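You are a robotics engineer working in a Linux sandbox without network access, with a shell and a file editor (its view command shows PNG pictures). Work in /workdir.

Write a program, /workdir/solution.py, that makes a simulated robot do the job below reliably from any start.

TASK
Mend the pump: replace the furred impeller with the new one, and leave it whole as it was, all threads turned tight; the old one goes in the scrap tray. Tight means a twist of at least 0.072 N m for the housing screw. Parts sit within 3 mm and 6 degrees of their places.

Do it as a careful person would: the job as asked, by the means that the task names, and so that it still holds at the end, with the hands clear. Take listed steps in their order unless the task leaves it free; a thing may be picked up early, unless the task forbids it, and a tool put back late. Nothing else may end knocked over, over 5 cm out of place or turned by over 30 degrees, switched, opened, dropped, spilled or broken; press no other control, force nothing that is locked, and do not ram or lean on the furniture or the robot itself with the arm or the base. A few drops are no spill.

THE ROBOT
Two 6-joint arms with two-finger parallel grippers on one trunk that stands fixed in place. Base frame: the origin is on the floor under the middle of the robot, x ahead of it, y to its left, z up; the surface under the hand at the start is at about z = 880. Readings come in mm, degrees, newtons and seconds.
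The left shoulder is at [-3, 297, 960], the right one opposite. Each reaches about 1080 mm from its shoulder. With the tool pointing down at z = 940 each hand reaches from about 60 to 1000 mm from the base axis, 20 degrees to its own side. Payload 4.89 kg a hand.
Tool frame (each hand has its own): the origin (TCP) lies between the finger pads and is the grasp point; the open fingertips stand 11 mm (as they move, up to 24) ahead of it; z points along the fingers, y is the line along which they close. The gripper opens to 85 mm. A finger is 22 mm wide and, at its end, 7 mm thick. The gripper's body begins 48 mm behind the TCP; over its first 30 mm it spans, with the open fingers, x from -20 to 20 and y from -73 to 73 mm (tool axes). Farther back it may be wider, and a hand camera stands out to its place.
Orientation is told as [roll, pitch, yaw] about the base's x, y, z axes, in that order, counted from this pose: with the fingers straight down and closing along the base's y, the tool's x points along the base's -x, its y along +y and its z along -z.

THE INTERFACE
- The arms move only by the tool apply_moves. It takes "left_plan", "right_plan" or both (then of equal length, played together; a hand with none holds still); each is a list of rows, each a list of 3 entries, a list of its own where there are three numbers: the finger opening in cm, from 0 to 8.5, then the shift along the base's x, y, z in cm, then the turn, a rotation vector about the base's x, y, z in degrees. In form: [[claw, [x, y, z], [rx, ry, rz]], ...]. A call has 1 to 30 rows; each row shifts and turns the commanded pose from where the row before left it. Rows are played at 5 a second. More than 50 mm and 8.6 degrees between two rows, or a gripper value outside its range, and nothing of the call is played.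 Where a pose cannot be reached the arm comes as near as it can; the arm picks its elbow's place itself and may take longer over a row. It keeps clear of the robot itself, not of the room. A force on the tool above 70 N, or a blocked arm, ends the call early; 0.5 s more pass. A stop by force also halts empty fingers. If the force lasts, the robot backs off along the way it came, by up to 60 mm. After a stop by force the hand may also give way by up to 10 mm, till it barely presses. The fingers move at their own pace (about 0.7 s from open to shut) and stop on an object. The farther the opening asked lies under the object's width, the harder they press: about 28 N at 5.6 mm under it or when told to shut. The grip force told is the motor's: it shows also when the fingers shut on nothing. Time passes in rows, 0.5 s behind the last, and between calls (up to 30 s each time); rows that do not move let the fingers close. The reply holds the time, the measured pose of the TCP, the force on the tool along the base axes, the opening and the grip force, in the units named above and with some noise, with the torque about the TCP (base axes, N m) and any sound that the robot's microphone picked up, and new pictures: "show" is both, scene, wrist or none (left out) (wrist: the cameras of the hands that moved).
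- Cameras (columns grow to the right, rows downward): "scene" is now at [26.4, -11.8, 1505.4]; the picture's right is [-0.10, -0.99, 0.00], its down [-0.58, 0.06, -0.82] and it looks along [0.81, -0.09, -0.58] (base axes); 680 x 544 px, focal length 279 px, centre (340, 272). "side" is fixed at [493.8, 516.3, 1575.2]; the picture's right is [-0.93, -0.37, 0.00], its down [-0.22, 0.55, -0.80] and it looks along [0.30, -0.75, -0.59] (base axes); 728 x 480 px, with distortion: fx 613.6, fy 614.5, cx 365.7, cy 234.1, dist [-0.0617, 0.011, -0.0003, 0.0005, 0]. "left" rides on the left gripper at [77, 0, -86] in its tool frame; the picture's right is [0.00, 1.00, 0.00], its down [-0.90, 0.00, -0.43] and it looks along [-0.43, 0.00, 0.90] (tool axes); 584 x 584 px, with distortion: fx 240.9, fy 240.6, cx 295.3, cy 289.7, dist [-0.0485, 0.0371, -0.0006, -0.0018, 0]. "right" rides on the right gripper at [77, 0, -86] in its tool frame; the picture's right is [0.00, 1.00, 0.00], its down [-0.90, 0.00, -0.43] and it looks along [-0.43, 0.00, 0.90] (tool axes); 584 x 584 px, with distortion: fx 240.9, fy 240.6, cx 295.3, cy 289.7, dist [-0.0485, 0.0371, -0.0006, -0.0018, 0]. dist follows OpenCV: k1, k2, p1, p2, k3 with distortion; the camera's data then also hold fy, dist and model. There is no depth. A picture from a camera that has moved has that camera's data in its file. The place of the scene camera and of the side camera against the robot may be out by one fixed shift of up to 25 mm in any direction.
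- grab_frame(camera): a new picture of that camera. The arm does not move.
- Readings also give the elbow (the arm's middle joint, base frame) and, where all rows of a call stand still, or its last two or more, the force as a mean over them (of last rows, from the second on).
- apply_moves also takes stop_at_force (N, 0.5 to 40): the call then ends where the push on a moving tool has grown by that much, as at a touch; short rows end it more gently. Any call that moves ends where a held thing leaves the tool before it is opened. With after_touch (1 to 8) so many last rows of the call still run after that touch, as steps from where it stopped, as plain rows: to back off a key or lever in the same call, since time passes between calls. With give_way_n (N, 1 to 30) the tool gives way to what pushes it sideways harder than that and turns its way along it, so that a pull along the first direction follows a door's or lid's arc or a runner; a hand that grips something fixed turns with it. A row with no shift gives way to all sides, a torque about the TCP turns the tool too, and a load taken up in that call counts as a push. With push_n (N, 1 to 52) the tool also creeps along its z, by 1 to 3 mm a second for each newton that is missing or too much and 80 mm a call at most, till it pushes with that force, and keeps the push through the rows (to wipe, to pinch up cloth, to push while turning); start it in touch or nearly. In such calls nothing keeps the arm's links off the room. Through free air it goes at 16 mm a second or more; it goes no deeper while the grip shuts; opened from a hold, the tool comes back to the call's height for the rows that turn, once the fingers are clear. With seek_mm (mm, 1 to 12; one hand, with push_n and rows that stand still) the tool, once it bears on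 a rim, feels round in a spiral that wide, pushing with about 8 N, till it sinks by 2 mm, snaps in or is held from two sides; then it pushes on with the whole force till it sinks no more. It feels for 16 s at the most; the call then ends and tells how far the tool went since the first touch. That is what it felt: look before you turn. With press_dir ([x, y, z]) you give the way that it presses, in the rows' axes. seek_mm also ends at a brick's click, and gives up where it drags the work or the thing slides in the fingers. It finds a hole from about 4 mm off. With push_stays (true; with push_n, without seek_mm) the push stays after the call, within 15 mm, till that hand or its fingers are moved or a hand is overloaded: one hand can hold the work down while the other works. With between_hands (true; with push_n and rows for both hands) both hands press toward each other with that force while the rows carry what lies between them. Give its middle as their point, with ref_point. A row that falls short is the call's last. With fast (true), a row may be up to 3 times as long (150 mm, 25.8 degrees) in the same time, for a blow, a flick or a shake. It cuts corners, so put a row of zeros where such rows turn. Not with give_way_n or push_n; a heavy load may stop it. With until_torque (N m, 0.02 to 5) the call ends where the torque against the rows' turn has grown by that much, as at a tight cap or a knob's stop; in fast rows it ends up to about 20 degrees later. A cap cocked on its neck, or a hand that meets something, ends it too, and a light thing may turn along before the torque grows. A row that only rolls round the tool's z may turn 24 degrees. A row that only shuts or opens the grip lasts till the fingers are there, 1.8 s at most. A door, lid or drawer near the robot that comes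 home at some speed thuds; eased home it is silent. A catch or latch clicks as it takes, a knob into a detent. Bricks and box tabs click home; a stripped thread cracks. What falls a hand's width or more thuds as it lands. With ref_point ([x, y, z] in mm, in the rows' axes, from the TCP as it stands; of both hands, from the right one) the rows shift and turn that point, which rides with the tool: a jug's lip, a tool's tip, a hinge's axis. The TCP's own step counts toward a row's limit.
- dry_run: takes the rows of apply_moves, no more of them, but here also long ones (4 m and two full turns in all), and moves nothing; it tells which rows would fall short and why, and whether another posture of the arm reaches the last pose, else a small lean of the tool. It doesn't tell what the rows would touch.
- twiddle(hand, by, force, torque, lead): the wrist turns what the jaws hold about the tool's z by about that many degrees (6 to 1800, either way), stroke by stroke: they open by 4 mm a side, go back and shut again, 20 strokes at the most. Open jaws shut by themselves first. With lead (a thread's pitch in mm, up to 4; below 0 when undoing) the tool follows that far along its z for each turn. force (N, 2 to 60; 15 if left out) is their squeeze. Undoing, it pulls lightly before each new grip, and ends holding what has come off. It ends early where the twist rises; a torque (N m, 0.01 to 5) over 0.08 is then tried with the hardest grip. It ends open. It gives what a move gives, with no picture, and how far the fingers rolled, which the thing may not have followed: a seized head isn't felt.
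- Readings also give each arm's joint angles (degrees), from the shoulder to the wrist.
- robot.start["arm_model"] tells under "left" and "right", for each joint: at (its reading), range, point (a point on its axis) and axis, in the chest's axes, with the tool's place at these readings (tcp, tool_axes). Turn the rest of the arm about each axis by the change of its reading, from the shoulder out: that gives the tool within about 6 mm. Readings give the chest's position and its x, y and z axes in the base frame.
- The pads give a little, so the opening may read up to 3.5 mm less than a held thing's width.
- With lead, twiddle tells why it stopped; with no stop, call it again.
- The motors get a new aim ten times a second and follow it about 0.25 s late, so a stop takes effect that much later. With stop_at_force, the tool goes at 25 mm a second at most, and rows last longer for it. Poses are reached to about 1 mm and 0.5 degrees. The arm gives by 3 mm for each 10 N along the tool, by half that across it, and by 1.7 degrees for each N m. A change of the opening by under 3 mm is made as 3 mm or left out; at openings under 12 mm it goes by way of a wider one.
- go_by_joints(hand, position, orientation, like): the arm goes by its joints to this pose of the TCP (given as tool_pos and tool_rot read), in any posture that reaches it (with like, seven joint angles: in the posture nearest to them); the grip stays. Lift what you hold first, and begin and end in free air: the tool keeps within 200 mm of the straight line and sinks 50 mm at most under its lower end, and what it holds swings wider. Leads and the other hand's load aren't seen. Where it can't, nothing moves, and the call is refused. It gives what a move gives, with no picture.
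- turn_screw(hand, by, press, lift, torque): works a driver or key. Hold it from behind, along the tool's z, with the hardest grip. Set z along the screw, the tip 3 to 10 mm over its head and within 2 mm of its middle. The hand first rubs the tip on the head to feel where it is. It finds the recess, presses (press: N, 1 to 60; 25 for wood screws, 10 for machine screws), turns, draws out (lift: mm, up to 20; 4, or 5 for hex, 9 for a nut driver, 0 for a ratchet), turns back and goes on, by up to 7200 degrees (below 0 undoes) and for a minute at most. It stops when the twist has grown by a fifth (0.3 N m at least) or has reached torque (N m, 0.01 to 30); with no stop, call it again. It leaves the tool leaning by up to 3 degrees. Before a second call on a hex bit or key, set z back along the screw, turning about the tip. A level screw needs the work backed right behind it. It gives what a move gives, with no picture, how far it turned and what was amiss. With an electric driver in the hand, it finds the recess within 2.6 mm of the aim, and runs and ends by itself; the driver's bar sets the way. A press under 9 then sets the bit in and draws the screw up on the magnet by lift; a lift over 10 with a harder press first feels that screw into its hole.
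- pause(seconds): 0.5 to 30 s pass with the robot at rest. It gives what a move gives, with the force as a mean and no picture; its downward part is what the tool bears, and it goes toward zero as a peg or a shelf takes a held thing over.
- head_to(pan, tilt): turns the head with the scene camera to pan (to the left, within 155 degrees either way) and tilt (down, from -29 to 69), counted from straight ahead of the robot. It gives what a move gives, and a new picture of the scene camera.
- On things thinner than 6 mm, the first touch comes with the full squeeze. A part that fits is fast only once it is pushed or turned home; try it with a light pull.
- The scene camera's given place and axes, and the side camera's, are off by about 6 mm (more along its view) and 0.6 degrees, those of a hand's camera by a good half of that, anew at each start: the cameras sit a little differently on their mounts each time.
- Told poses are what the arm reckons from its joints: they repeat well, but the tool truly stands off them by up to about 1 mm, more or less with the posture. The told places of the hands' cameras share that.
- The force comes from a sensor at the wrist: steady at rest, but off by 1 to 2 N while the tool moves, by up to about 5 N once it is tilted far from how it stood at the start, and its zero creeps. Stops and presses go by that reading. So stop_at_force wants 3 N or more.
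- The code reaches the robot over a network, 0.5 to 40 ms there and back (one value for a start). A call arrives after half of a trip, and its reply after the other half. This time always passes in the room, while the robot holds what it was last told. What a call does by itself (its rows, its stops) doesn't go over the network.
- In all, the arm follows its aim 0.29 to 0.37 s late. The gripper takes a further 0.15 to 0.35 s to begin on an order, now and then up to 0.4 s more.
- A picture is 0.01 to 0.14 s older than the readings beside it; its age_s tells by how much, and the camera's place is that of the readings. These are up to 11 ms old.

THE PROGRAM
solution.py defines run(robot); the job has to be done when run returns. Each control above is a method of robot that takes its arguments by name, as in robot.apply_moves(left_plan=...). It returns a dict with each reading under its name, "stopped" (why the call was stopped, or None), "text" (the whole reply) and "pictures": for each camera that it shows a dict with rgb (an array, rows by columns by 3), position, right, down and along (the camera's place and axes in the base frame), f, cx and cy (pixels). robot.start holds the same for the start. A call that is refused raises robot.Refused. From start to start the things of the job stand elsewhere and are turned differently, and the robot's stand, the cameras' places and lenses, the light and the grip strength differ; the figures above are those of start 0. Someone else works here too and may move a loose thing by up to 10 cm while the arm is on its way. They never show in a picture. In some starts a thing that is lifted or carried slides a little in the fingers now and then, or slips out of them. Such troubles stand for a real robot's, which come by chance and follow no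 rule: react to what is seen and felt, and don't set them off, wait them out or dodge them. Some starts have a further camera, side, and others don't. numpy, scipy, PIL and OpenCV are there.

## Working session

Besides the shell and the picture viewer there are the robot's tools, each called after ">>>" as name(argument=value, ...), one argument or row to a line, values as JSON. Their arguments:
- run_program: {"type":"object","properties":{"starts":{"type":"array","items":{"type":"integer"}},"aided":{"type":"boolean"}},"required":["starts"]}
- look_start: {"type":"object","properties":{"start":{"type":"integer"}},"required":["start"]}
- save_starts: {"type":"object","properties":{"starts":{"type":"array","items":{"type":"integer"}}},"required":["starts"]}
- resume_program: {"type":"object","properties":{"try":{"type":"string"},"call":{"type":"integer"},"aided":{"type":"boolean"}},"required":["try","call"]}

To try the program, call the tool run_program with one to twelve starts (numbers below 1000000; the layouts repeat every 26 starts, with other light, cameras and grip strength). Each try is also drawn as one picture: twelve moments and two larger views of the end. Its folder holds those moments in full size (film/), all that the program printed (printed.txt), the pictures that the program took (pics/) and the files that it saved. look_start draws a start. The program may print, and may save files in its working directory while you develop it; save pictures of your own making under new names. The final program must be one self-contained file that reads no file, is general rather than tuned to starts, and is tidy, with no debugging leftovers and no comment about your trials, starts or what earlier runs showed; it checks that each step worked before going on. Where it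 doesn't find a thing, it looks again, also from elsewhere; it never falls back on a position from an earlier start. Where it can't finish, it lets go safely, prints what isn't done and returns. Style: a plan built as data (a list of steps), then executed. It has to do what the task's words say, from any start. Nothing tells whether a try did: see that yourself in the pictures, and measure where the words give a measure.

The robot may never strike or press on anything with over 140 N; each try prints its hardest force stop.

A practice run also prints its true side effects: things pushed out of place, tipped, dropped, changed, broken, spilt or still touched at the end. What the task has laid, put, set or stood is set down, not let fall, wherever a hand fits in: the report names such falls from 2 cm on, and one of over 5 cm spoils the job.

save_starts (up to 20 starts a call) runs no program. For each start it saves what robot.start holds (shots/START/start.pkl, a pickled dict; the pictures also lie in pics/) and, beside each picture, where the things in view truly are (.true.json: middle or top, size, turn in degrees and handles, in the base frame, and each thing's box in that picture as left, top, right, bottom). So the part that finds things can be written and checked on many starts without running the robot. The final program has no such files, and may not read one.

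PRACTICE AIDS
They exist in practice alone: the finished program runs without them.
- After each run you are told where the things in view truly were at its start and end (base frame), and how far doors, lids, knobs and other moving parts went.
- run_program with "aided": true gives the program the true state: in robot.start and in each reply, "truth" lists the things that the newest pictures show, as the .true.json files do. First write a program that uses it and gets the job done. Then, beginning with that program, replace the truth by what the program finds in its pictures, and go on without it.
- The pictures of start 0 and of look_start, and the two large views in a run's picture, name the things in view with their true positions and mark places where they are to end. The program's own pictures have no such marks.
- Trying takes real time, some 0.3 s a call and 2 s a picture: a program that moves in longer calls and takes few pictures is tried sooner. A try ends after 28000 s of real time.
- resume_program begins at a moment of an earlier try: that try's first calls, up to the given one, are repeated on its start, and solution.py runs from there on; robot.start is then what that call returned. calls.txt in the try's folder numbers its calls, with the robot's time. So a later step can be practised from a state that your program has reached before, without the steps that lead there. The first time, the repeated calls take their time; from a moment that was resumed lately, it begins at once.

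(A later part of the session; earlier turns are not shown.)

>>> run_program(
  starts=[124,127,136,137,138,139,140,141,142,143,144,145],
  aided=true,
)

```text
start 124: the program ran to its end; ended at 638 s after 299 calls; force stops 0; side effects: drainpump driver is still touched; picture: runs/039_start124/film.png
truly, at the start (base frame, mm): new impeller middle [710.0, -173.0, 901.0], turned -37.0 degrees; pump housing middle [786.0, -20.0, 998.0], turned -90.0 degrees; housing screw middle [795.0, 28.0, 957.0], turned -90.0 degrees; housing screw middle [795.0, -68.0, 957.0], turned -90.0 degrees; drainpump scrap top [805.0, 170.0, 894.0], turned -90.0 degrees; scrap tray middle [805.0, 170.0, 904.0], turned -90.0 degrees; pump motor middle [795.0, -20.0, 934.0], turned -90.0 degrees
truly, at the end (base frame, mm): new impeller middle [710.0, -173.0, 901.0], turned -37.0 degrees; strainer middle [795.0, -21.0, 981.0], turned -90.0 degrees; pump housing middle [787.0, -20.0, 998.0], turned -90.0 degrees; housing screw middle [796.0, 27.0, 962.0], turned 152.0 degrees; housing screw middle [796.0, -69.0, 962.0], turned -173.0 degrees; drainpump scrap top [805.0, 170.0, 894.0], turned -90.0 degrees; cross screwdriver middle [786.0, 496.0, 967.0], turned 90.0 degrees; pump motor middle [796.0, -21.0, 934.0], turned -90.0 degrees; drain pump job board middle [805.0, -20.0, 893.0], turned -90.0 degrees; scrap tray middle [805.0, 170.0, 904.0], turned -90.0 degrees; drain pump leaflet middle [1051.0, 73.0, 1013.0], turned -92.0 degrees; bag sealer timer dial middle [1068.0, 600.0, 912.0], turned to -80.0 degrees (shut -80.0, open 80.0); tickets drawer middle [804.0, 300.0, 698.0], slid to 0.0 (shut 0.0, open 390.0); bag sealer arm middle [1120.0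, 707.0, 1039.0], turned to -0.0 degrees (shut 0.0, open 18.0); washed stamp middle [950.0, -360.0, 915.0], turned -90.0 degrees; ticket printer power switch middle [1104.0, -300.0, 944.0], turned to -0.0 degrees (shut 0.0, open 24.0)
truly, parts that move: ticket printer power switch turns from 0 (shut) to 24 (open) degrees: -0 at the start, -0 to -0 on the way, -0 at the end; ticket printer print key slides from 0 (shut) to 3 (open) mm: -0 at the start, -0 to -0 on the way, -0 at the end; ticket printer lid turns from 0 (shut) to 95 (open) degrees: -0 at the start, -0 to -0 on the way, -0 at the end; tickets drawer slides from 0 (shut) to 390 (open) mm: 0 at the start, 0 to 0 on the way, 0 at the end; bag sealer timer dial turns from -80 (shut) to 80 (open) degrees: -80 at the start, -80 to -80 on the way, -80 at the end; bag sealer arm turns from 0 (shut) to 18 (open) degrees: -0 at the start, -0 to -0 on the way, -0 at the end
[ WARN:0@1146.206] global loadsave.cpp:1063 imwrite_ Unsupported depth image for selected encoder is fallbacked to CV_8U.
Done: the pump has its new impeller and both screws are tight.

start 127: the program ran to its end; ended at 778 s after 423 calls; force stops 0; side effects: drainpump driver is still touched; picture: runs/039_start127/film.png
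truly, at the start (base frame, mm): new impeller middle [755.0, -219.0, 903.0], turned -124.0 degrees; pump housing middle [786.0, -70.0, 998.0], turned -90.0 degrees; housing screw middle [795.0, -22.0, 957.0], turned -90.0 degrees; drainpump scrap top [805.0, 120.0, 894.0], turned -90.0 degrees
truly, at the end (base frame, mm): new impeller middle [755.0, -219.0, 903.0], turned -124.0 degrees; strainer middle [795.0, -71.0, 981.0], turned -90.0 degrees; pump housing middle [787.0, -70.0, 998.0], turned -90.0 degrees; housing screw middle [795.0, -22.0, 962.0], turned 159.0 degrees; housing screw middle [796.0, -118.0, 962.0], turned 164.0 degrees; drainpump scrap top [805.0, 120.0, 894.0], turned -90.0 degrees; cross screwdriver middle [785.0, 447.0, 958.0], turned 90.0 degrees; pump motor middle [795.0, -70.0, 934.0], turned -90.0 degrees; drain pump job board middle [805.0, -70.0, 893.0], turned -90.0 degrees; scrap tray middle [805.0, 120.0, 904.0], turned -90.0 degrees; drain pump leaflet middle [1055.0, 11.0, 1013.0], turned -84.0 degrees; tickets drawer middle [804.0, 250.0, 698.0], slid to 0.0 (shut 0.0, open 390.0); bag sealer arm middle [1120.0, 657.0, 1039.0], turned to -0.0 degrees (shut 0.0, open 18.0); washed stamp middle [950.0, -410.0, 915.0], turned -90.0 degrees; bag sealer middle [1120.0, 700.0, 930.0], turned 0.0 degrees; ticket printer power switch middle [1105.0, -350.0, 944.0], turned to -0.0 degrees (shut 0.0, open 24.0)
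truly, parts that move: ticket printer power switch turns from 0 (shut) to 24 (open) degrees: -0 at the start, -0 to -0 on the way, -0 at the end; ticket printer print key slides from 0 (shut) to 3 (open) mm: -0 at the start, -0 to -0 on the way, -0 at the end; ticket printer lid turns from 0 (shut) to 95 (open) degrees: -0 at the start, -0 to -0 on the way, -0 at the end; tickets drawer slides from 0 (shut) to 390 (open) mm: 0 at the start, 0 to 0 on the way, 0 at the end; bag sealer timer dial turns from -80 (shut) to 80 (open) degrees: -80 at the start, -80 to -80 on the way, -80 at the end; bag sealer arm turns from 0 (shut) to 18 (open) degrees: -0 at the start, -0 to -0 on the way, -0 at the end
[ WARN:0@1104.216] global loadsave.cpp:1063 imwrite_ Unsupported depth image for selected encoder is fallbacked to CV_8U.
Trying to cycles: the housing does not go over its pins.
Done: the pump has its new impeller and both screws are tight.

start 136: the program ran to its end; ended at 513 s after 225 calls; force stops 0; side effects: drainpump driver is still touched; picture: runs/039_start136/film.png
truly, at the start (base frame, mm): new impeller middle [714.0, -198.0, 902.0], turned -148.0 degrees; strainer middle [795.0, -70.0, 981.0], turned -90.0 degrees; pump housing middle [786.0, -70.0, 998.0], turned -90.0 degrees; housing screw middle [795.0, -22.0, 957.0], turned -90.0 degrees; housing screw middle [795.0, -118.0, 957.0], turned -90.0 degrees; drainpump scrap top [805.0, 120.0, 894.0], turned -90.0 degrees; scrap tray middle [805.0, 120.0, 904.0], turned -90.0 degrees
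truly, at the end (base frame, mm): new impeller middle [714.0, -198.0, 902.0], turned -148.0 degrees; strainer middle [795.0, -71.0, 981.0], turned -90.0 degrees; pump housing middle [787.0, -70.0, 998.0], turned -90.0 degrees; housing screw middle [796.0, -22.0, 962.0], turned -156.0 degrees; housing screw middle [795.0, -118.0, 962.0], turned 163.0 degrees; drainpump scrap top [805.0, 120.0, 894.0], turned -90.0 degrees; cross screwdriver middle [786.0, 446.0, 967.0], turned 90.0 degrees; pump motor middle [796.0, -70.0, 934.0], turned -90.0 degrees; drain pump job board middle [805.0, -70.0, 893.0], turned -90.0 degrees; scrap tray middle [805.0, 120.0, 904.0], turned -90.0 degrees; drain pump leaflet middle [1062.0, 43.0, 1013.0], turned -87.0 degrees; bag sealer timer dial middle [1068.0, 550.0, 912.0], turned to -80.0 degrees (shut -80.0, open 80.0); tickets drawer middle [804.0, 250.0, 698.0], slid to 0.0 (shut 0.0, open 390.0); bag sealer arm middle [1120.0, 657.0, 1039.0], turned to -0.0 degrees (shut 0.0, open 18.0); washed stamp middle [950.0, -410.0, 915.0], turned -90.0 degrees; ticket printer power switch middle [1104.0, -350.0, 944.0], turned to -0.0 degrees (shut 0.0, open 24.0)
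truly, parts that move: ticket printer power switch turns from 0 (shut) to 24 (open) degrees: -0 at the start, -0 to -0 on the way, -0 at the end; ticket printer print key slides from 0 (shut) to 3 (open) mm: -0 at the start, -0 to -0 on the way, -0 at the end; ticket printer lid turns from 0 (shut) to 95 (open) degrees: -0 at the start, -0 to -0 on the way, -0 at the end; tickets drawer slides from 0 (shut) to 390 (open) mm: 0 at the start, 0 to 0 on the way, 0 at the end; bag sealer timer dial turns from -80 (shut) to 80 (open) degrees: -80 at the start, -80 to -80 on the way, -80 at the end; bag sealer arm turns from 0 (shut) to 18 (open) degrees: -0 at the start, -0 to -0 on the way, -0 at the end
[ WARN:0@1136.236] global loadsave.cpp:1063 imwrite_ Unsupported depth image for selected encoder is fallbacked to CV_8U.
Done: the pump has its new impeller and both screws are tight.

start 137: the program ran to its end; ended at 483 s after 228 calls; force stops 0; side effects: none; picture: runs/039_start137/film.png
truly, at the start (base frame, mm): new impeller middle [737.0, -79.0, 903.0], turned 178.0 degrees; pump housing middle [736.0, 80.0, 998.0], turned -90.0 degrees; housing screw middle [745.0, 128.0, 957.0], turned -90.0 degrees; housing screw middle [745.0, 32.0, 957.0], turned -90.0 degrees; drainpump scrap top [755.0, 270.0, 894.0], turned -90.0 degrees; scrap tray middle [755.0, 270.0, 904.0], turned -90.0 degrees; pump motor middle [745.0, 80.0, 934.0], turned -90.0 degrees; drain pump job board middle [755.0, 80.0, 893.0], turned -90.0 degrees
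truly, at the end (base frame, mm): new impeller middle [737.0, -79.0, 903.0], turned 178.0 degrees; pump housing middle [736.0, 80.0, 998.0], turned -90.0 degrees; housing screw middle [745.0, 127.0, 962.0], turned 71.0 degrees; housing screw middle [745.0, 31.0, 962.0], turned 55.0 degrees; drainpump scrap top [755.0, 270.0, 894.0], turned -90.0 degrees; pump motor middle [745.0, 79.0, 934.0], turned -90.0 degrees; drain pump job board middle [755.0, 80.0, 893.0], turned -90.0 degrees; cross screwdriver middle [802.0, -96.0, 905.0], turned -90.0 degrees; scrap tray middle [755.0, 270.0, 904.0], turned -90.0 degrees; drain pump leaflet middle [1013.0, 196.0, 1013.0], turned -90.0 degrees; washed stamp middle [900.0, -260.0, 915.0], turned -90.0 degrees; ticket printer power switch middle [1054.0, -200.0, 944.0], turned to -0.0 degrees (shut 0.0, open 24.0)
truly, parts that move: ticket printer power switch turns from 0 (shut) to 24 (open) degrees: -0 at the start, -0 to -0 on the way, -0 at the end; ticket printer print key slides from 0 (shut) to 3 (open) mm: -0 at the start, -0 to -0 on the way, -0 at the end; ticket printer lid turns from 0 (shut) to 95 (open) degrees: -0 at the start, -0 to -0 on the way, -0 at the end; tickets drawer slides from 0 (shut) to 390 (open) mm: 0 at the start, 0 to 0 on the way, 0 at the end
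[ WARN:0@1081.510] global loadsave.cpp:1063 imwrite_ Unsupported depth image for selected encoder is fallbacked to CV_8U.
Done: the pump has its new impeller and both screws are tight.

start 138: the program ran to its end; ended at 563 s after 255 calls; force stops 0; side effects: drainpump driver is still touched; picture: runs/039_start138/film.png
truly, at the start (base frame, mm): new impeller middle [753.0, -221.0, 903.0], turned 61.0 degrees; strainer middle [795.0, -70.0, 981.0], turned -90.0 degrees; pump housing middle [786.0, -70.0, 998.0], turned -90.0 degrees; housing screw middle [795.0, -22.0, 957.0], turned -90.0 degrees; housing screw middle [795.0, -118.0, 957.0], turned -90.0 degrees; furred impeller middle [795.0, -70.0, 969.0], turned -90.0 degrees; drainpump scrap top [805.0, 120.0, 894.0], turned -90.0 degrees; scrap tray middle [805.0, 120.0, 904.0], turned -90.0 degrees; cross screwdriver middle [855.0, -245.0, 905.0], turned -90.0 degrees; pump motor middle [795.0, -70.0, 934.0], turned -90.0 degrees
truly, at the end (base frame, mm): new impeller middle [753.0, -221.0, 903.0], turned 61.0 degrees; strainer middle [796.0, -71.0, 981.0], turned -90.0 degrees; pump housing middle [786.0, -70.0, 998.0], turned -89.0 degrees; housing screw middle [795.0, -23.0, 962.0], turned 157.0 degrees; housing screw middle [795.0, -119.0, 962.0], turned 165.0 degrees; furred impeller middle [795.0, -71.0, 969.0], turned -90.0 degrees; drainpump scrap top [805.0, 120.0, 894.0], turned -90.0 degrees; cross screwdriver middle [785.0, 447.0, 968.0], turned 90.0 degrees; pump motor middle [795.0, -71.0, 934.0], turned -90.0 degrees; drain pump job board middle [805.0, -70.0, 893.0], turned -90.0 degrees; scrap tray middle [805.0, 120.0, 904.0], turned -90.0 degrees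; drain pump leaflet middle [1057.0, 20.0, 1013.0], turned -87.0 degrees; bag sealer timer dial middle [1068.0, 550.0, 912.0], turned to -80.0 degrees (shut -80.0, open 80.0); tickets drawer middle [804.0, 250.0, 698.0], slid to 0.0 (shut 0.0, open 390.0); bag sealer arm middle [1120.0, 657.0, 1039.0], turned to -0.0 degrees (shut 0.0, open 18.0); washed stamp middle [950.0, -410.0, 915.0], turned -90.0 degrees
truly, parts that move: ticket printer power switch turns from 0 (shut) to 24 (open) degrees: -0 at the start, -0 to -0 on the way, -0 at the end; ticket printer print key slides from 0 (shut) to 3 (open) mm: -0 at the start, -0 to -0 on the way, -0 at the end; tickets drawer slides from 0 (shut) to 390 (open) mm: 0 at the start, 0 to 0 on the way, 0 at the end; bag sealer timer dial turns from -80 (shut) to 80 (open) degrees: -80 at the start, -80 to -80 on the way, -80 at the end; bag sealer arm turns from 0 (shut) to 18 (open) degrees: -0 at the start, -0 to -0 on the way, -0 at the end
[ WARN:0@1098.499] global loadsave.cpp:1063 imwrite_ Unsupported depth image for selected encoder is fallbacked to CV_8U.
Done: the pump has its new impeller and both screws are tight.

start 139: the program ran to its end; ended at 457 s after 202 calls; force stops 0; side effects: drainpump driver is still touched; picture: runs/039_start139/film.png
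truly, at the start (base frame, mm): new impeller middle [775.0, -150.0, 903.0], turned -90.0 degrees; strainer middle [795.0, -20.0, 981.0], turned -90.0 degrees; pump housing middle [786.0, -20.0, 998.0], turned -90.0 degrees; housing screw middle [795.0, 28.0, 957.0], turned -90.0 degrees; housing screw middle [795.0, -68.0, 957.0], turned -90.0 degrees; furred impeller middle [795.0, -20.0, 969.0], turned -90.0 degrees; drainpump scrap top [841.0, 103.0, 894.0], turned -180.0 degrees; pump motor middle [795.0, -20.0, 934.0], turned -90.0 degrees; cross screwdriver middle [855.0, -195.0, 905.0], turned -90.0 degrees; drain pump job board middle [805.0, -20.0, 893.0], turned -90.0 degrees
truly, at the end (base frame, mm): new impeller middle [775.0, -150.0, 903.0], turned -90.0 degrees; strainer middle [795.0, -21.0, 981.0], turned -90.0 degrees; pump housing middle [786.0, -19.0, 998.0], turned -90.0 degrees; housing screw middle [795.0, 28.0, 962.0], turned -161.0 degrees; housing screw middle [796.0, -68.0, 962.0], turned 167.0 degrees; furred impeller middle [795.0, -20.0, 969.0], turned -90.0 degrees; drainpump scrap top [841.0, 103.0, 894.0], turned -180.0 degrees; cross screwdriver middle [785.0, 496.0, 969.0], turned 90.0 degrees; pump motor middle [795.0, -20.0, 934.0], turned -90.0 degrees; drain pump job board middle [805.0, -20.0, 893.0], turned -90.0 degrees; scrap tray middle [841.0, 103.0, 904.0], turned -180.0 degrees; drain pump leaflet middle [1060.0, 94.0, 1013.0], turned -94.0 degrees; bag sealer timer dial middle [1068.0, 600.0, 912.0], turned to -80.0 degrees (shut -80.0, open 80.0); tickets drawer middle [804.0, 300.0, 698.0], slid to 0.0 (shut 0.0, open 390.0); bag sealer arm middle [1120.0, 707.0, 1039.0], turned to -0.0 degrees (shut 0.0, open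 18.0); washed stamp middle [950.0, -360.0, 915.0], turned -90.0 degrees
truly, parts that move: ticket printer power switch turns from 0 (shut) to 24 (open) degrees: -0 at the start, -0 to -0 on the way, -0 at the end; ticket printer print key slides from 0 (shut) to 3 (open) mm: -0 at the start, -0 to -0 on the way, -0 at the end; tickets drawer slides from 0 (shut) to 390 (open) mm: 0 at the start, 0 to 0 on the way, 0 at the end; bag sealer timer dial turns from -80 (shut) to 80 (open) degrees: -80 at the start, -80 to -80 on the way, -80 at the end; bag sealer arm turns from 0 (shut) to 18 (open) degrees: -0 at the start, -0 to -0 on the way, -0 at the end
[ WARN:0@1140.063] global loadsave.cpp:1063 imwrite_ Unsupported depth image for selected encoder is fallbacked to CV_8U.
Done: the pump has its new impeller and both screws are tight.

start 140: the program ran to its end; ended at 552 s after 252 calls; force stops 0; side effects: none; picture: runs/039_start140/film.png
truly, at the start (base frame, mm): new impeller middle [713.0, -114.0, 902.0], turned -176.0 degrees; pump housing middle [786.0, 30.0, 998.0], turned -90.0 degrees; housing screw middle [795.0, 78.0, 957.0], turned -90.0 degrees; housing screw middle [795.0, -18.0, 957.0], turned -90.0 degrees; drainpump scrap top [805.0, 220.0, 894.0], turned -90.0 degrees; scrap tray middle [805.0, 220.0, 904.0], turned -90.0 degrees; pump motor middle [795.0, 30.0, 934.0], turned -90.0 degrees; cross screwdriver middle [855.0, -145.0, 905.0], turned -90.0 degrees; drain pump job board middle [805.0, 30.0, 893.0], turned -90.0 degrees
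truly, at the end (base frame, mm): new impeller middle [713.0, -114.0, 902.0], turned -176.0 degrees; pump housing middle [786.0, 31.0, 998.0], turned -91.0 degrees; housing screw middle [795.0, 79.0, 962.0], turned 143.0 degrees; housing screw middle [795.0, -18.0, 962.0], turned 131.0 degrees; drainpump scrap top [805.0, 220.0, 894.0], turned -90.0 degrees; pump motor middle [795.0, 30.0, 934.0], turned -90.0 degrees; drain pump job board middle [805.0, 30.0, 893.0], turned -90.0 degrees; cross screwdriver middle [852.0, -146.0, 905.0], turned -90.0 degrees; scrap tray middle [805.0, 220.0, 904.0], turned -90.0 degrees; drain pump leaflet middle [1058.0, 142.0, 1013.0], turned -88.0 degrees; washed stamp middle [950.0, -310.0, 915.0], turned -90.0 degrees; ticket printer power switch middle [1104.0, -250.0, 944.0], turned to -0.0 degrees (shut 0.0, open 24.0)
truly, parts that move: ticket printer power switch turns from 0 (shut) to 24 (open) degrees: -0 at the start, -0 to -0 on the way, -0 at the end; ticket printer print key slides from 0 (shut) to 3 (open) mm: -0 at the start, -0 to -0 on the way, -0 at the end; ticket printer lid turns from 0 (shut) to 95 (open) degrees: -0 at the start, -0 to -0 on the way, -0 at the end; tickets drawer slides from 0 (shut) to 390 (open) mm: 0 at the start, 0 to 0 on the way, 0 at the end
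[ WARN:0@1080.838] global loadsave.cpp:1063 imwrite_ Unsupported depth image for selected encoder is fallbacked to CV_8U.
Done: the pump has its new impeller and both screws are tight.

start 141: the program ran to its end; ended at 491 s after 225 calls; force stops 0; side effects: drainpump driver is still touched; picture: runs/039_start141/film.png
truly, at the start (base frame, mm): new impeller middle [846.0, -224.0, 903.0], turned -169.0 degrees; pump housing middle [836.0, -120.0, 998.0], turned -90.0 degrees; housing screw middle [845.0, -72.0, 957.0], turned -90.0 degrees; drainpump scrap top [855.0, 70.0, 894.0], turned -90.0 degrees; cross screwdriver middle [905.0, -295.0, 905.0], turned -90.0 degrees; pump motor middle [845.0, -120.0, 934.0], turned -90.0 degrees
truly, at the end (base frame, mm): new impeller middle [846.0, -224.0, 903.0], turned -169.0 degrees; strainer middle [845.0, -119.0, 981.0], turned -90.0 degrees; pump housing middle [836.0, -121.0, 998.0], turned -89.0 degrees; housing screw middle [845.0, -72.0, 962.0], turned 163.0 degrees; housing screw middle [846.0, -168.0, 962.0], turned -180.0 degrees; drainpump scrap top [855.0, 70.0, 894.0], turned -90.0 degrees; cross screwdriver middle [835.0, 395.0, 968.0], turned 90.0 degrees; pump motor middle [845.0, -120.0, 934.0], turned -89.0 degrees; drain pump job board middle [855.0, -120.0, 893.0], turned -90.0 degrees; scrap tray middle [855.0, 70.0, 904.0], turned -90.0 degrees; drain pump leaflet middle [1095.0, -45.0, 1013.0], turned -89.0 degrees; tickets drawer middle [854.0, 200.0, 698.0], slid to 0.0 (shut 0.0, open 390.0); bag sealer arm middle [1170.0, 607.0, 1039.0], turned to -0.0 degrees (shut 0.0, open 18.0); washed stamp middle [1000.0, -460.0, 915.0], turned -90.0 degrees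; ticket printer power switch middle [1154.0, -400.0, 944.0], turned to -0.0 degrees (shut 0.0, open 24.0); bag sealer middle [1170.0, 650.0, 930.0], turned 0.0 degrees
truly, parts that move: ticket printer power switch turns from 0 (shut) to 24 (open) degrees: -0 at the start, -0 to -0 on the way, -0 at the end; ticket printer print key slides from 0 (shut) to 3 (open) mm: -0 at the start, -0 to -0 on the way, -0 at the end; ticket printer lid turns from 0 (shut) to 95 (open) degrees: -0 at the start, -0 to -0 on the way, -0 at the end; hand vacuum power button slides from 0 (shut) to 2 (open) mm: -0 at the start, -0 to -0 on the way, -0 at the end; tickets drawer slides from 0 (shut) to 390 (open) mm: 0 at the start, 0 to 0 on the way, 0 at the end; bag sealer timer dial turns from -80 (shut) to 80 (open) degrees: -80 at the start, -80 to -80 on the way, -80 at the end; bag sealer arm turns from 0 (shut) to 18 (open) degrees: -0 at the start, -0 to -0 on the way, -0 at the end
[ WARN:0@1144.293] global loadsave.cpp:1063 imwrite_ Unsupported depth image for selected encoder is fallbacked to CV_8U.
Done: the pump has its new impeller and both screws are tight.

start 142: the program ran to its end; ended at 538 s after 254 calls; force stops 1, the hardest at 70 N; side effects: drainpump driver is still touched; picture: runs/039_start142/film.png
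truly, at the start (base frame, mm): new impeller middle [714.0, -249.0, 902.0], turned 111.0 degrees; pump housing middle [786.0, -120.0, 998.0], turned -90.0 degrees; housing screw middle [795.0, -72.0, 957.0], turned -90.0 degrees; drainpump scrap top [805.0, 70.0, 894.0], turned -90.0 degrees; pump motor middle [795.0, -120.0, 934.0], turned -90.0 degrees; cross screwdriver middle [855.0, -295.0, 905.0], turned -90.0 degrees; drain pump job board middle [805.0, -120.0, 893.0], turned -90.0 degrees
truly, at the end (base frame, mm): new impeller middle [714.0, -249.0, 902.0], turned 111.0 degrees; strainer middle [795.0, -120.0, 981.0], turned -89.0 degrees; pump housing middle [786.0, -121.0, 998.0], turned -89.0 degrees; housing screw middle [790.0, -76.0, 964.0], turned 146.0 degrees; housing screw middle [795.0, -168.0, 962.0], turned 147.0 degrees; drainpump scrap top [805.0, 70.0, 894.0], turned -90.0 degrees; cross screwdriver middle [787.0, 397.0, 968.0], turned 90.0 degrees; pump motor middle [795.0, -120.0, 934.0], turned -90.0 degrees; drain pump job board middle [805.0, -120.0, 893.0], turned -90.0 degrees; scrap tray middle [805.0, 70.0, 904.0], turned -90.0 degrees; drain pump leaflet middle [1068.0, -36.0, 1013.0], turned -89.0 degrees; tickets drawer middle [804.0, 200.0, 698.0], slid to 0.0 (shut 0.0, open 390.0); bag sealer arm middle [1120.0, 607.0, 1039.0], turned to -0.0 degrees (shut 0.0, open 18.0); washed stamp middle [950.0, -460.0, 915.0], turned -90.0 degrees; ticket printer power switch middle [1104.0, -400.0, 944.0], turned to -0.0 degrees (shut 0.0, open 24.0); bag sealer middle [1120.0, 650.0, 930.0], turned 0.0 degrees
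truly, parts that move: ticket printer power switch turns from 0 (shut) to 24 (open) degrees: -0 at the start, -0 to -0 on the way, -0 at the end; ticket printer print key slides from 0 (shut) to 3 (open) mm: -0 at the start, -0 to -0 on the way, -0 at the end; ticket printer lid turns from 0 (shut) to 95 (open) degrees: -0 at the start, -0 to -0 on the way, -0 at the end; tickets drawer slides from 0 (shut) to 390 (open) mm: 0 at the start, 0 to 0 on the way, 0 at the end; bag sealer timer dial turns from -80 (shut) to 80 (open) degrees: -80 at the start, -80 to -80 on the way, -80 at the end; bag sealer arm turns from 0 (shut) to 18 (open) degrees: -0 at the start, -0 to -0 on the way, -0 at the end
Trying to undo the second screw: the screwdriver does not sit straight in the hand.
[ WARN:0@1408.616] global loadsave.cpp:1063 imwrite_ Unsupported depth image for selected encoder is fallbacked to CV_8U.
Done: the pump has its new impeller and both screws are tight.

start 143: the program ran to its end; ended at 507 s after 251 calls; force stops 0; side effects: drainpump driver is still touched; picture: runs/039_start143/film.png
truly, at the start (base frame, mm): new impeller middle [755.0, -184.0, 903.0], turned 51.0 degrees; strainer middle [795.0, -20.0, 981.0], turned -90.0 degrees; pump housing middle [786.0, -20.0, 998.0], turned -90.0 degrees; housing screw middle [795.0, 28.0, 957.0], turned -90.0 degrees; housing screw middle [795.0, -68.0, 957.0], turned -90.0 degrees; drainpump scrap top [805.0, 170.0, 894.0], turned -90.0 degrees
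truly, at the end (base frame, mm): new impeller middle [755.0, -184.0, 903.0], turned 51.0 degrees; strainer middle [796.0, -20.0, 981.0], turned -90.0 degrees; pump housing middle [787.0, -17.0, 1006.0], turned -90.0 degrees; housing screw middle [799.0, 32.0, 966.0], turned 147.0 degrees; housing screw middle [799.0, -64.0, 966.0], turned -178.0 degrees; drainpump scrap top [805.0, 170.0, 894.0], turned -90.0 degrees; cross screwdriver middle [786.0, 496.0, 966.0], turned 90.0 degrees; pump motor middle [796.0, -20.0, 934.0], turned -90.0 degrees; drain pump job board middle [805.0, -20.0, 893.0], turned -90.0 degrees; scrap tray middle [805.0, 170.0, 904.0], turned -90.0 degrees; drain pump leaflet middle [1048.0, 66.0, 1013.0], turned -92.0 degrees; bag sealer timer dial middle [1068.0, 600.0, 912.0], turned to -80.0 degrees (shut -80.0, open 80.0); tickets drawer middle [804.0, 300.0, 698.0], slid to 0.0 (shut 0.0, open 390.0); bag sealer arm middle [1120.0, 707.0, 1039.0], turned to -0.0 degrees (shut 0.0, open 18.0); washed stamp middle [950.0, -360.0, 915.0], turned -90.0 degrees; bag sealer middle [1120.0, 750.0, 930.0], turned 0.0 degrees
truly, parts that move: ticket printer power switch turns from 0 (shut) to 24 (open) degrees: -0 at the start, -0 to -0 on the way, -0 at the end; ticket printer print key slides from 0 (shut) to 3 (open) mm: -0 at the start, -0 to -0 on the way, -0 at the end; ticket printer lid turns from 0 (shut) to 95 (open) degrees: -0 at the start, -0 to -0 on the way, -0 at the end; tickets drawer slides from 0 (shut) to 390 (open) mm: 0 at the start, 0 to 0 on the way, 0 at the end; bag sealer timer dial turns from -80 (shut) to 80 (open) degrees: -80 at the start, -80 to -80 on the way, -80 at the end; bag sealer arm turns from 0 (shut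) to 18 (open) degrees: -0 at the start, -0 to -0 on the way, -0 at the end
[ WARN:0@1197.237] global loadsave.cpp:1063 imwrite_ Unsupported depth image for selected encoder is fallbacked to CV_8U.
Done: the pump has its new impeller and both screws are tight.

start 144: the program ran to its end; ended at 652 s after 312 calls; force stops 0; side effects: none; picture: runs/039_start144/film.png
truly, at the start (base frame, mm): new impeller middle [746.0, -79.0, 903.0], turned -141.0 degrees; pump housing middle [786.0, 30.0, 998.0], turned -90.0 degrees; housing screw middle [795.0, 78.0, 957.0], turned -90.0 degrees; drainpump scrap top [805.0, 220.0, 894.0], turned -90.0 degrees; pump motor middle [795.0, 30.0, 934.0], turned -90.0 degrees; cross screwdriver middle [855.0, -145.0, 905.0], turned -90.0 degrees
truly, at the end (base frame, mm): new impeller middle [746.0, -79.0, 903.0], turned -141.0 degrees; pump housing middle [787.0, 30.0, 998.0], turned -91.0 degrees; housing screw middle [796.0, 78.0, 962.0], turned -176.0 degrees; housing screw middle [795.0, -18.0, 962.0], turned 152.0 degrees; drainpump scrap top [805.0, 220.0, 894.0], turned -90.0 degrees; pump motor middle [795.0, 30.0, 934.0], turned -90.0 degrees; drain pump job board middle [805.0, 30.0, 893.0], turned -90.0 degrees; cross screwdriver middle [852.0, -145.0, 905.0], turned -90.0 degrees; scrap tray middle [805.0, 220.0, 904.0], turned -90.0 degrees; drain pump leaflet middle [1066.0, 100.0, 1013.0], turned -96.0 degrees; washed stamp middle [950.0, -310.0, 915.0], turned -90.0 degrees; ticket printer power switch middle [1104.0, -250.0, 944.0], turned to -0.0 degrees (shut 0.0, open 24.0)
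truly, parts that move: ticket printer power switch turns from 0 (shut) to 24 (open) degrees: -0 at the start, -0 to -0 on the way, -0 at the end; ticket printer print key slides from 0 (shut) to 3 (open) mm: -0 at the start, -0 to -0 on the way, -0 at the end; ticket printer lid turns from 0 (shut) to 95 (open) degrees: -0 at the start, -0 to -0 on the way, -0 at the end; tickets drawer slides from 0 (shut) to 390 (open) mm: 0 at the start, 0 to 0 on the way, 0 at the end
[ WARN:0@1104.356] global loadsave.cpp:1063 imwrite_ Unsupported depth image for selected encoder is fallbacked to CV_8U.
Done: the pump has its new impeller and both screws are tight.

start 145: the program ran to its end; ended at 448 s after 206 calls; force stops 0; side effects: drainpump driver is still touched; picture: runs/039_start145/film.png
truly, at the start (base frame, mm): new impeller middle [775.0, -150.0, 903.0], turned -90.0 degrees; strainer middle [795.0, -20.0, 981.0], turned -90.0 degrees; pump housing middle [786.0, -20.0, 998.0], turned -90.0 degrees; housing screw middle [795.0, 28.0, 957.0], turned -90.0 degrees; housing screw middle [795.0, -68.0, 957.0], turned -90.0 degrees; drainpump scrap top [805.0, 170.0, 894.0], turned -90.0 degrees
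truly, at the end (base frame, mm): new impeller middle [775.0, -150.0, 903.0], turned -90.0 degrees; strainer middle [795.0, -20.0, 981.0], turned -90.0 degrees; pump housing middle [786.0, -19.0, 998.0], turned -90.0 degrees; housing screw middle [795.0, 28.0, 962.0], turned 171.0 degrees; housing screw middle [795.0, -68.0, 962.0], turned 165.0 degrees; drainpump scrap top [805.0, 170.0, 894.0], turned -90.0 degrees; cross screwdriver middle [785.0, 498.0, 968.0], turned 90.0 degrees; pump motor middle [795.0, -20.0, 934.0], turned -90.0 degrees; drain pump job board middle [805.0, -20.0, 893.0], turned -90.0 degrees; scrap tray middle [805.0, 170.0, 904.0], turned -90.0 degrees; drain pump leaflet middle [1065.0, 59.0, 1013.0], turned -83.0 degrees; bag sealer timer dial middle [1068.0, 600.0, 912.0], turned to -80.0 degrees (shut -80.0, open 80.0); tickets drawer middle [804.0, 300.0, 698.0], slid to 0.0 (shut 0.0, open 390.0); bag sealer arm middle [1120.0, 707.0, 1039.0], turned to -0.0 degrees (shut 0.0, open 18.0); washed stamp middle [950.0, -360.0, 915.0], turned -90.0 degrees; ticket printer power switch middle [1105.0, -300.0, 944.0], turned to -0.0 degrees (shut 0.0, open 24.0)
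truly, parts that move: ticket printer power switch turns from 0 (shut) to 24 (open) degrees: -0 at the start, -0 to -0 on the way, -0 at the end; ticket printer print key slides from 0 (shut) to 3 (open) mm: -0 at the start, -0 to -0 on the way, -0 at the end; ticket printer lid turns from 0 (shut) to 95 (open) degrees: -0 at the start, -0 to -0 on the way, -0 at the end; tickets drawer slides from 0 (shut) to 390 (open) mm: 0 at the start, 0 to 0 on the way, 0 at the end; bag sealer timer dial turns from -80 (shut) to 80 (open) degrees: -80 at the start, -80 to -80 on the way, -80 at the end; bag sealer arm turns from 0 (shut) to 18 (open) degrees: -0 at the start, -0 to -0 on the way, -0 at the end
[ WARN:0@1232.026] global loadsave.cpp:1063 imwrite_ Unsupported depth image for selected encoder is fallbacked to CV_8U.
Done: the pump has its new impeller and both screws are tight.
```

```bash
cd /workdir; for s in runs/039_start*; do echo == $s; grep -E "TRIAL|LOST|CAUGHT|TROUBLE|  pins|apart" $s/log.txt | sed 's/  */ /g; s/\.0,/,/g; s/\.0\]/]/g' | cut -c1-230 | head -14; done
```

```text
== runs/039_start124
 apart 0.6
 apart 0.95
 apart 0.0
 pins 0 [-0.31 -0.03 9.2 ] -0.04 [ 0.7 -0.9 -1.7]
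TRIAL 0 ok [0.22 0.08 4.1 ] 0.07 [([795, -68, 966], 0), ([795, 28, 966], 0)] [([795, -68, 962], 0), ([796, 28, 962], 0)] [ 0.5 -0.3 -0.5]
 apart 1.05
 apart 0.99
 apart 0.0
 pins 0 [-0.4 -1.17 8.99] -0.11 [ 1.3 -0.4 -1.1]
TRIAL 1 ok [-0.2 -1.17 3.89] -0.11 [([795, -70, 966], 0), ([795, 27, 966], 0)] [([796, -68, 962], 0), ([795, 28, 962], 0)] [ 0. 0.6 -1. ]
 apart 1.06
 apart 3.54
 apart 0.0
 pins 0 [0.35 0.06 8.6 ] 0.23 [ 0.5 0. -0.2]
== runs/039_start127
 apart 0.18
 apart 0.75
 apart 0.0
 pins 1 [-0.59 0.87 10.7 ] -0.2 [-0.6 -0.6 2.7]
TRIAL 0 ok [-0.98 0.48 4.01] 0.2 [([795, -117, 968], 0), ([795, -22, 968], 0)] [([796, -118, 962], 0), ([795, -22, 962], 0)] [-0.6 -0.9 0.2]
 apart 1.4
 apart 1.39
 apart 0.0
 pins 7 [-0.49 -1.03 10.6 ] -0.4 [-1.6 -0.5 2.7]
TRIAL 1 ok [-0.86 -0.9 3.9 ] -0.5 [([796, -119, 968], 0), ([794, -23, 967], 0)] [([796, -118, 962], 0), ([795, -22, 962], 0)] [-0.5 -0.1 0.4]
 apart 1.96
 apart 0.56
 apart 0.0
TROUBLE the housing does not go over its pins t 678.0
== runs/039_start136
 apart 0.88
 apart 0.87
 apart 0.0
 pins 0 [0.29 0.09 9.2 ] -0.1 [-0.2 -0.9 0. ]
TRIAL 0 ok [ 0.17 -0.13 2.91] 0.0 [([796, -118, 966], 0), ([796, -22, 966], 0)] [([796, -118, 962], 0), ([796, -22, 962], 0)] [-0.1 -0.5 -0.4]
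 apart 0.98
 apart 0.18
 apart 0.0
 pins 1 [-0.52 -0.01 8.7 ] -0.1 [-0.3 -0.7 -0.2]
TRIAL 1 ok [-0.41 0.31 4. ] -0.0 [([795, -118, 966], 0), ([795, -23, 966], 0)] [([795, -118, 962], 0), ([796, -22, 962], 0)] [-0.3 -0.3 -0.3]
 apart 0.7
CAUGHT [([795, -118, 962], 1), ([796, -22, 962], 0)]
== runs/039_start137
 apart 0.23
 apart 0.38
 apart 0.0
 pins 0 [0.1 0.1 9.3] -0.0 [ 0.2 0.1 -0.9]
TRIAL 0 ok [ 0.1 -0.1 3.9] -0.0 [([745, 32, 967], 0), ([746, 128, 967], 0)] [([745, 31, 962], 0), ([745, 127, 962], 0)] [ 0.7 0.2 -0.9]
 apart 0.38
 apart 0.27
 apart 0.0
 pins 1 [-0.75 0.19 9.3 ] 0.1 [ 0.3 0. -0.7]
TRIAL 1 ok [-0.55 0.18 3.5 ] 0.1 [([744, 32, 966], 0), ([744, 128, 966], 0)] [([745, 31, 962], 0), ([745, 127, 962], 0)] [ 0.4 0. -1. ]
 apart 0.86
CAUGHT [([745, 31, 962], 0), ([745, 127, 962], 0)]
== runs/039_start138
 apart 0.08
 apart 0.51
 apart 0.0
 pins 0 [ 0.47 -0.27 8.7 ] 0.0 [-0.4 -1. -0.3]
TRIAL 0 ok [0.57 0.03 3.9 ] 0.0 [([795, -118, 966], 0), ([795, -22, 966], 0)] [([795, -118, 962], 0), ([795, -22, 962], 0)] [-0.1 -0.7 -0.3]
 apart 0.76
 apart 0.32
 apart 0.0
 pins 0 [ 0.31 -0.05 8.9 ] 0.0 [ 0.7 -0.7 -0.3]
TRIAL 1 ok [ 0.28 -0.23 4.2 ] 0.0 [([795, -118, 966], 0), ([795, -22, 966], 0)] [([795, -118, 962], 0), ([795, -22, 962], 0)] [ 0. -1.1 -0.2]
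 apart 0.71
 apart 0.69
 apart 0.0
 pins 0 [ 0.45 -0.54 9.3 ] -0.4 [ 0. -0.7 0.1]
== runs/039_start139
 apart 0.23
 apart 0.39
 apart 0.0
 pins 2 [ 0.44 -1.18 9.6 ] -0.01 [ 0.6 -0.1 0.6]
TRIAL 0 ok [ 0.34 -0.88 4. ] -0.01 [([796, -69, 966], 0), ([796, 27, 967], 0)] [([796, -68, 962], 0), ([795, 28, 962], 0)] [0.2 0.1 0.1]
 apart 1.14
CAUGHT [([796, -68, 962], 0), ([795, 28, 962], 0)]
== runs/039_start140
 apart 0.43
 apart 0.84
 apart 0.0
 pins 0 [-0.31 -0.16 9.5 ] 0.26 [ 0.7 -0.5 -0.4]
TRIAL 0 ok [-0.11 -0.17 3.9 ] 0.26 [([795, -18, 967], 0), ([796, 78, 967], 0)] [([795, -18, 962], 0), ([795, 78, 962], 0)] [0.1 0.3 0. ]
 apart 1.88
 apart 0.58
 apart 0.0
 pins 0 [-0.41 0.34 9. ] 0.01 [ 0.2 -0.1 -0.3]
TRIAL 1 ok [-0.31 0.14 3.69] 0.01 [([794, -18, 966], 0), ([795, 78, 966], 0)] [([795, -18, 962], 0), ([795, 78, 962], 0)] [ 0. -0.2 -0.4]
 apart 1.8
 apart 0.75
 apart 0.0
 pins 0 [ 0.07 0.2 10.7 ] 0.01 [-0.7 -0.6 2.5]
== runs/039_start141
 apart 0.27
 apart 0.54
 apart 0.0
 pins 0 [ 0.15 -0.15 9.1 ] 0.0 [ 0.5 -1.1 -0.7]
TRIAL 0 ok [-0.35 -0.15 3.6 ] 0.0 [([845, -168, 966], 0), ([845, -72, 966], 0)] [([845, -168, 962], 0), ([845, -72, 962], 0)] [-0.3 -0.7 -0.2]
 apart 0.54
 apart 0.99
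 apart 0.0
 pins 1 [-0.21 0.22 9.32] -0.37 [ 1.1 -1.5 0.5]
TRIAL 1 ok [-0.69 0.45 3.91] -0.46 [([845, -167, 966], 2), ([844, -71, 967], 2)] [([845, -168, 962], 0), ([845, -72, 962], 0)] [ 0.2 -0.4 0. ]
 apart 2.04
CAUGHT [([846, -168, 962], 0), ([845, -72, 962], 0)]
== runs/039_start142
TROUBLE the screwdriver does not sit straight in the hand t 324.4
 apart 0.44
 apart 1.32
 apart 0.0
 pins 0 [ 0.43 -0.64 10.8 ] 0.3 [-1.4 0.3 2.2]
TRIAL 0 BAD [-0.27 -1.44 6.5 ] 0.3 [([795, -169, 968], 0), ([795, -73, 968], 0)] [([795, -168, 962], 0), ([791, -75, 964], 2)] [-2.5 -1.6 4.8]
LOST
== runs/039_start143
 apart 0.36
 apart 0.6
 apart 0.0
 pins 11 [ 1.29 0.9 11.42] 0.2 [-0.8 0.1 1.1]
TRIAL 0 BAD [ 1.41 0.87 11.24] 0.29 [([797, -64, 968], 1), ([796, 32, 968], 1)] [([797, -64, 968], 1), ([796, 32, 968], 1)] [0.5 0.4 0.9]
LOST
== runs/039_start144
 apart 0.36
 apart 0.59
 apart 0.0
 pins 0 [-0.55 0.08 9.1 ] 0.02 [-0.2 -0.3 -1.2]
TRIAL 0 ok [-0.39 0.35 3.6 ] 0.02 [([795, -18, 966], 0), ([794, 78, 967], 0)] [([795, -18, 962], 0), ([796, 78, 962], 0)] [-0.5 -0.4 -0.7]
 apart 0.72
 apart 0.22
 apart 0.0
 pins 0 [ 0.44 -0.16 10.03] -0.06 [-1. -1. 2.2]
TRIAL 1 ok [ 0.58 -0.42 3.92] -0.06 [([795, -19, 967], 1), ([796, 78, 967], 1)] [([795, -19, 962], 0), ([796, 77, 962], 0)] [-0.3 -0.1 -0.6]
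 apart 0.24
 apart 0.75
 apart 0.0
 pins 1 [0.04 0.43 8.81] 0.05 [-0.4 0.3 -1.2]
== runs/039_start145
 apart 0.85
 apart 0.38
 apart 0.0
 pins 0 [-0.24 0.12 9.7 ] -0.09 [-0.1 -0.7 -0.5]
TRIAL 0 ok [-0.24 0.02 3.4 ] 0.01 [([795, -68, 967], 0), ([795, 28, 967], 0)] [([795, -68, 962], 0), ([795, 28, 962], 0)] [ 0.4 -0.4 -0.4]
 apart 1.07
CAUGHT [([795, -68, 962], 0), ([795, 28, 962], 0)]
```

```bash
cd /workdir; for s in 143 127 142; do echo == $s; sed -n '/take off the housing/,$p' runs/039_start$s/log.txt | grep -E "TRIAL|LOST|CAUGHT|TROUBLE|  pins|  over|screws \[|in hand hous|reckoned|T housing screw|  left|^grip" | sed 's/  */ /g; s/\.0,/,/g; s/\.0\]/]/g' | cut -c1-130 | head -48; done
```

```text
== 143
grip t 350.1 left [776, 118.4, 1038.1] [0.8, -44.9, -90.7] F [0.1, 1.4, -0.2] T [-0.39, 0.25, -0.19] op 27.2 32.1 J 71.7 -90.6 
grip for housing 5 0 8.0
 T housing screw [796, 28, 962] 157.0 0 [954, 970]
 T housing screw [795, -68, 962] 171.0 0 [954, 970]
grip t 373.2 right [793.4, -20.7, 1040.9] [0.2, -5.5, 28.1] F [0.2, 0.3, -0.2] T [-0.11, 0.04, 0.03] op 31.5 31.9 J 40.1 -9.0 
 screws [ 0.16 -1.36 -5.3 ] 0.17
 in hand housing jump 1.02 [ 0.07 -0. -0.08] [-0.66 0. -0.01] -0.32 pad -0.05 0.68
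 T housing screw [660, 25, 946] 158.0 1 [938, 954]
 T housing screw [660, -70, 946] 171.0 1 [938, 955]
 reckoned [660.3 -21.52 944.24]
 left [ 0.35 0.32 -0.1 ]
grip for housing 5 0 8.0
 T housing screw [660, 27, 888] 158.0 0 [880, 896]
 T housing screw [660, -69, 888] 171.0 0 [880, 896]
grip t 411.6 right [658.2, -21.3, 964.7] [0.3, -4.8, 33.7] F [0.6, 0.2, 0] T [-0.04, 0.04, 0.05] op 32.0 32.2 J 78.6 -11.1 
 screws [ 0.22 -2.87 1.71] -0.16
 in hand housing jump 0.84 [-0.06 -0. 0.23] [0.5 0. 0.18] 0.15 pad -0.23 0.68
 T housing screw [795, 31, 1021] 147.0 1 [1013, 1029]
 T housing screw [794, -64, 1028] 176.0 41 [1018, 1038]
 reckoned [ 796. -17.97 1020.05]
 over 0 [-0.05 0.47 14.21]
 over 1 [-0.49 0.13 13.5 ]
 over 2 [-0.25 -1.07 13.49]
 over 3 [ 0.46 0.49 13.19]
 over 4 [-0.46 0.05 13.61]
 over 5 [ 1.85 -0.39 13.42]
 over 6 [-0.59 1.59 13.3 ]
 over 7 [ 0.03 -1.33 13.62]
 over 8 [ 1.07 1.82 13.41]
 over 9 [-1.53 1.47 13.52]
 over 10 [ 0.38 -1.31 13.3 ]
 over 11 [ 1.32 0.95 14.22]
 pins 11 [ 1.29 0.9 11.42] 0.2 [-0.8 0.1 1.1]
TRIAL 0 BAD [ 1.41 0.87 11.24] 0.29 [([797, -64, 968], 1), ([796, 32, 968], 1)] [([797, -64, 968], 1), ([796, 32, 968], 1)] [0.5 0
LOST
== 127
grip t 335.6 left [775.5, 69.5, 1038.1] [0.1, -45, -90.2] F [3, 2.1, -1.2] T [-0.43, 0.1, -0.16] op 27.2 33.9 J 69.5 -85.1 
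grip for housing 0 0 8.0
 T housing screw [796, -22, 962] 172.0 0 [954, 970]
 T housing screw [796, -118, 962] 162.0 0 [954, 970]
grip t 360.0 right [795.1, -70.4, 1039.8] [-0.2, 0.2, 25.2] F [0.1, -0.1, 1] T [0.05, 0.01, -0.03] op 31.3 33.6 J 37.5 -9.1 
 screws [-0.47 0.2 -5.2 ] 0.09
 in hand housing jump 1.23 [ 0.09 -0. 0.13] [-0.96 -0. 0.12] -0.06 pad -0.82 0.7
 T housing screw [658, -61, 946] 172.0 0 [938, 954]
 T housing screw [658, -157, 946] 162.0 0 [938, 954]
 reckoned [ 658.52 -108.84 944.01]
 left [ 0.79 0.18 -0.2 ]
grip for housing 0 0 8.0
 T housing screw [657, -61, 888] 172.0 0 [880, 896]
 T housing screw [658, -157, 888] 162.0 0 [880, 896]
grip t 398.1 right [658.7, -109.7, 962.8] [0.2, 0.1, 27.6] F [-0.1, -0.2, 0.9] T [0.02, -0.04, -0.02] op 31.6 33.9 J 82.9 -11.7 
 screws [-1.28 0.33 -0.4 ] -0.1
 in hand housing jump 1.05 [ 0.72 0. -0.39] [ 0.16 0. -0.39] 0.39 pad 0.36 0.79
 T housing screw [795, -23, 1021] 173.0 0 [1013, 1029]
 T housing screw [796, -119, 1022] 163.0 0 [1014, 1030]
 reckoned [ 796.83 -70.98 1019.51]
 over 0 [-0.56 -0.1 14.4 ]
 over 1 [-0.69 0.97 13.9 ]
 pins 1 [-0.59 0.87 10.7 ] -0.2 [-0.6 -0.6 2.7]
TRIAL 0 ok [-0.98 0.48 4.01] 0.2 [([795, -117, 968], 0), ([795, -22, 968], 0)] [([796, -118, 962], 0), ([795, -22, 962], 0)] [-0.6
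 screws [-0.42 -0.23 -4.6 ] -0.2
 in hand housing jump 1.99 [-0.4 0. 0.32] [ 1.15 -0. 0.31] 0.44 pad -0.18 0.68
 T housing screw [656, -61, 945] 174.0 2 [937, 953]
 T housing screw [657, -158, 946] 171.0 2 [938, 954]
 reckoned [ 658.89 -108.97 943.41]
 left [-0. 0.24 -0. ]
grip for housing 0 0 8.0
 T housing screw [657, -61, 888] 174.0 0 [880, 896]
 T housing screw [658, -157, 888] 170.0 0 [880, 896]
grip t 467.5 right [658.3, -108.6, 963] [0.1, -0.3, 27.5] F [0, -0.7, 1.3] T [0.11, 0, -0.01] op 31.6 33.5 J 83.3 -11.5 
 screws [-0.96 -0.41 0.5 ] -1.15
 in hand housing jump 0.83 [ 0.75 0. -0.29] [ 0.5 0. -0.29] 0.08 pad 0.37 0.82
 T housing screw [794, -23, 1022] 174.0 0 [1014, 1030]
 T housing screw [796, -119, 1022] 171.0 0 [1014, 1030]
 reckoned [ 796.38 -70.04 1019.41]
 over 0 [-0.96 -0.07 13.4 ]
 over 1 [ 0.17 0.47 13.4 ]
 over 2 [ 0.17 -0.64 13.9 ]
 over 3 [ 0.66 1.16 13.4 ]
 over 4 [-0.9 -0.34 13.2 ]
 over 5 [ 0.14 0.29 13.5 ]
 over 6 [-0.03 1.27 13.5 ]
 over 7 [-0.12 -0.94 13.5 ]
 pins 7 [-0.49 -1.03 10.6 ] -0.4 [-1.6 -0.5 2.7]
== 142
grip t 445.6 left [775, 19.4, 1037.6] [0.1, -45.3, -90.5] F [-1.4, 1.1, 0.1] T [0.01, 0.16, -0.13] op 27.2 24.7 J 66.9 -80.0 
grip for housing 0 0 8.0
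 T housing screw [795, -73, 962] 166.0 0 [954, 970]
 T housing screw [795, -169, 962] 158.0 0 [954, 970]
grip t 469.6 right [795.5, -120, 1040] [-0.2, -0.2, 22.1] F [-0.6, -0.4, -0.3] T [0.08, -0.09, 0] op 30.8 24.9 J 45.2 -9.6 
 screws [-0.13 -0.12 -5.2 ] 0.2
 in hand housing jump 1.11 [0. 0. 0.32] [-0.75 -0. 0.32] 0.01 pad 0.28 0.59
 T housing screw [660, -8, 946] 167.0 0 [938, 954]
 T housing screw [660, -104, 946] 158.0 0 [938, 954]
 reckoned [660.68 -55.34 944.84]
 left [1.27 0.06 0.1 ]
grip for housing 0 0 8.0
 T housing screw [661, -8, 888] 166.0 0 [880, 896]
 T housing screw [660, -104, 888] 158.0 0 [880, 896]
grip t 508.7 right [660.2, -55.8, 963.9] [0, 0, 31.3] F [-0.9, 0, -0.3] T [-0.02, -0.13, 0.01] op 31.6 24.7 J 77.3 -11.0 
 screws [ 0.45 -0.07 0.1 ] -0.52
 in hand housing jump 0.96 [ 0.25 0. -0.87] [ 0.3 0. -0.87] 0.07 pad 0.04 0.59
 T housing screw [795, -73, 1021] 166.0 0 [1013, 1029]
 T housing screw [795, -169, 1021] 158.0 0 [1013, 1029]
 reckoned [ 795.09 -120.28 1020.04]
 over 0 [ 0.13 -0.69 13.8 ]
 pins 0 [ 0.43 -0.64 10.8 ] 0.3 [-1.4 0.3 2.2]
TRIAL 0 BAD [-0.27 -1.44 6.5 ] 0.3 [([795, -169, 968], 0), ([795, -73, 968], 0)] [([795, -168, 962], 0), ([791, -75, 964], 2)] [-2
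LOST
```

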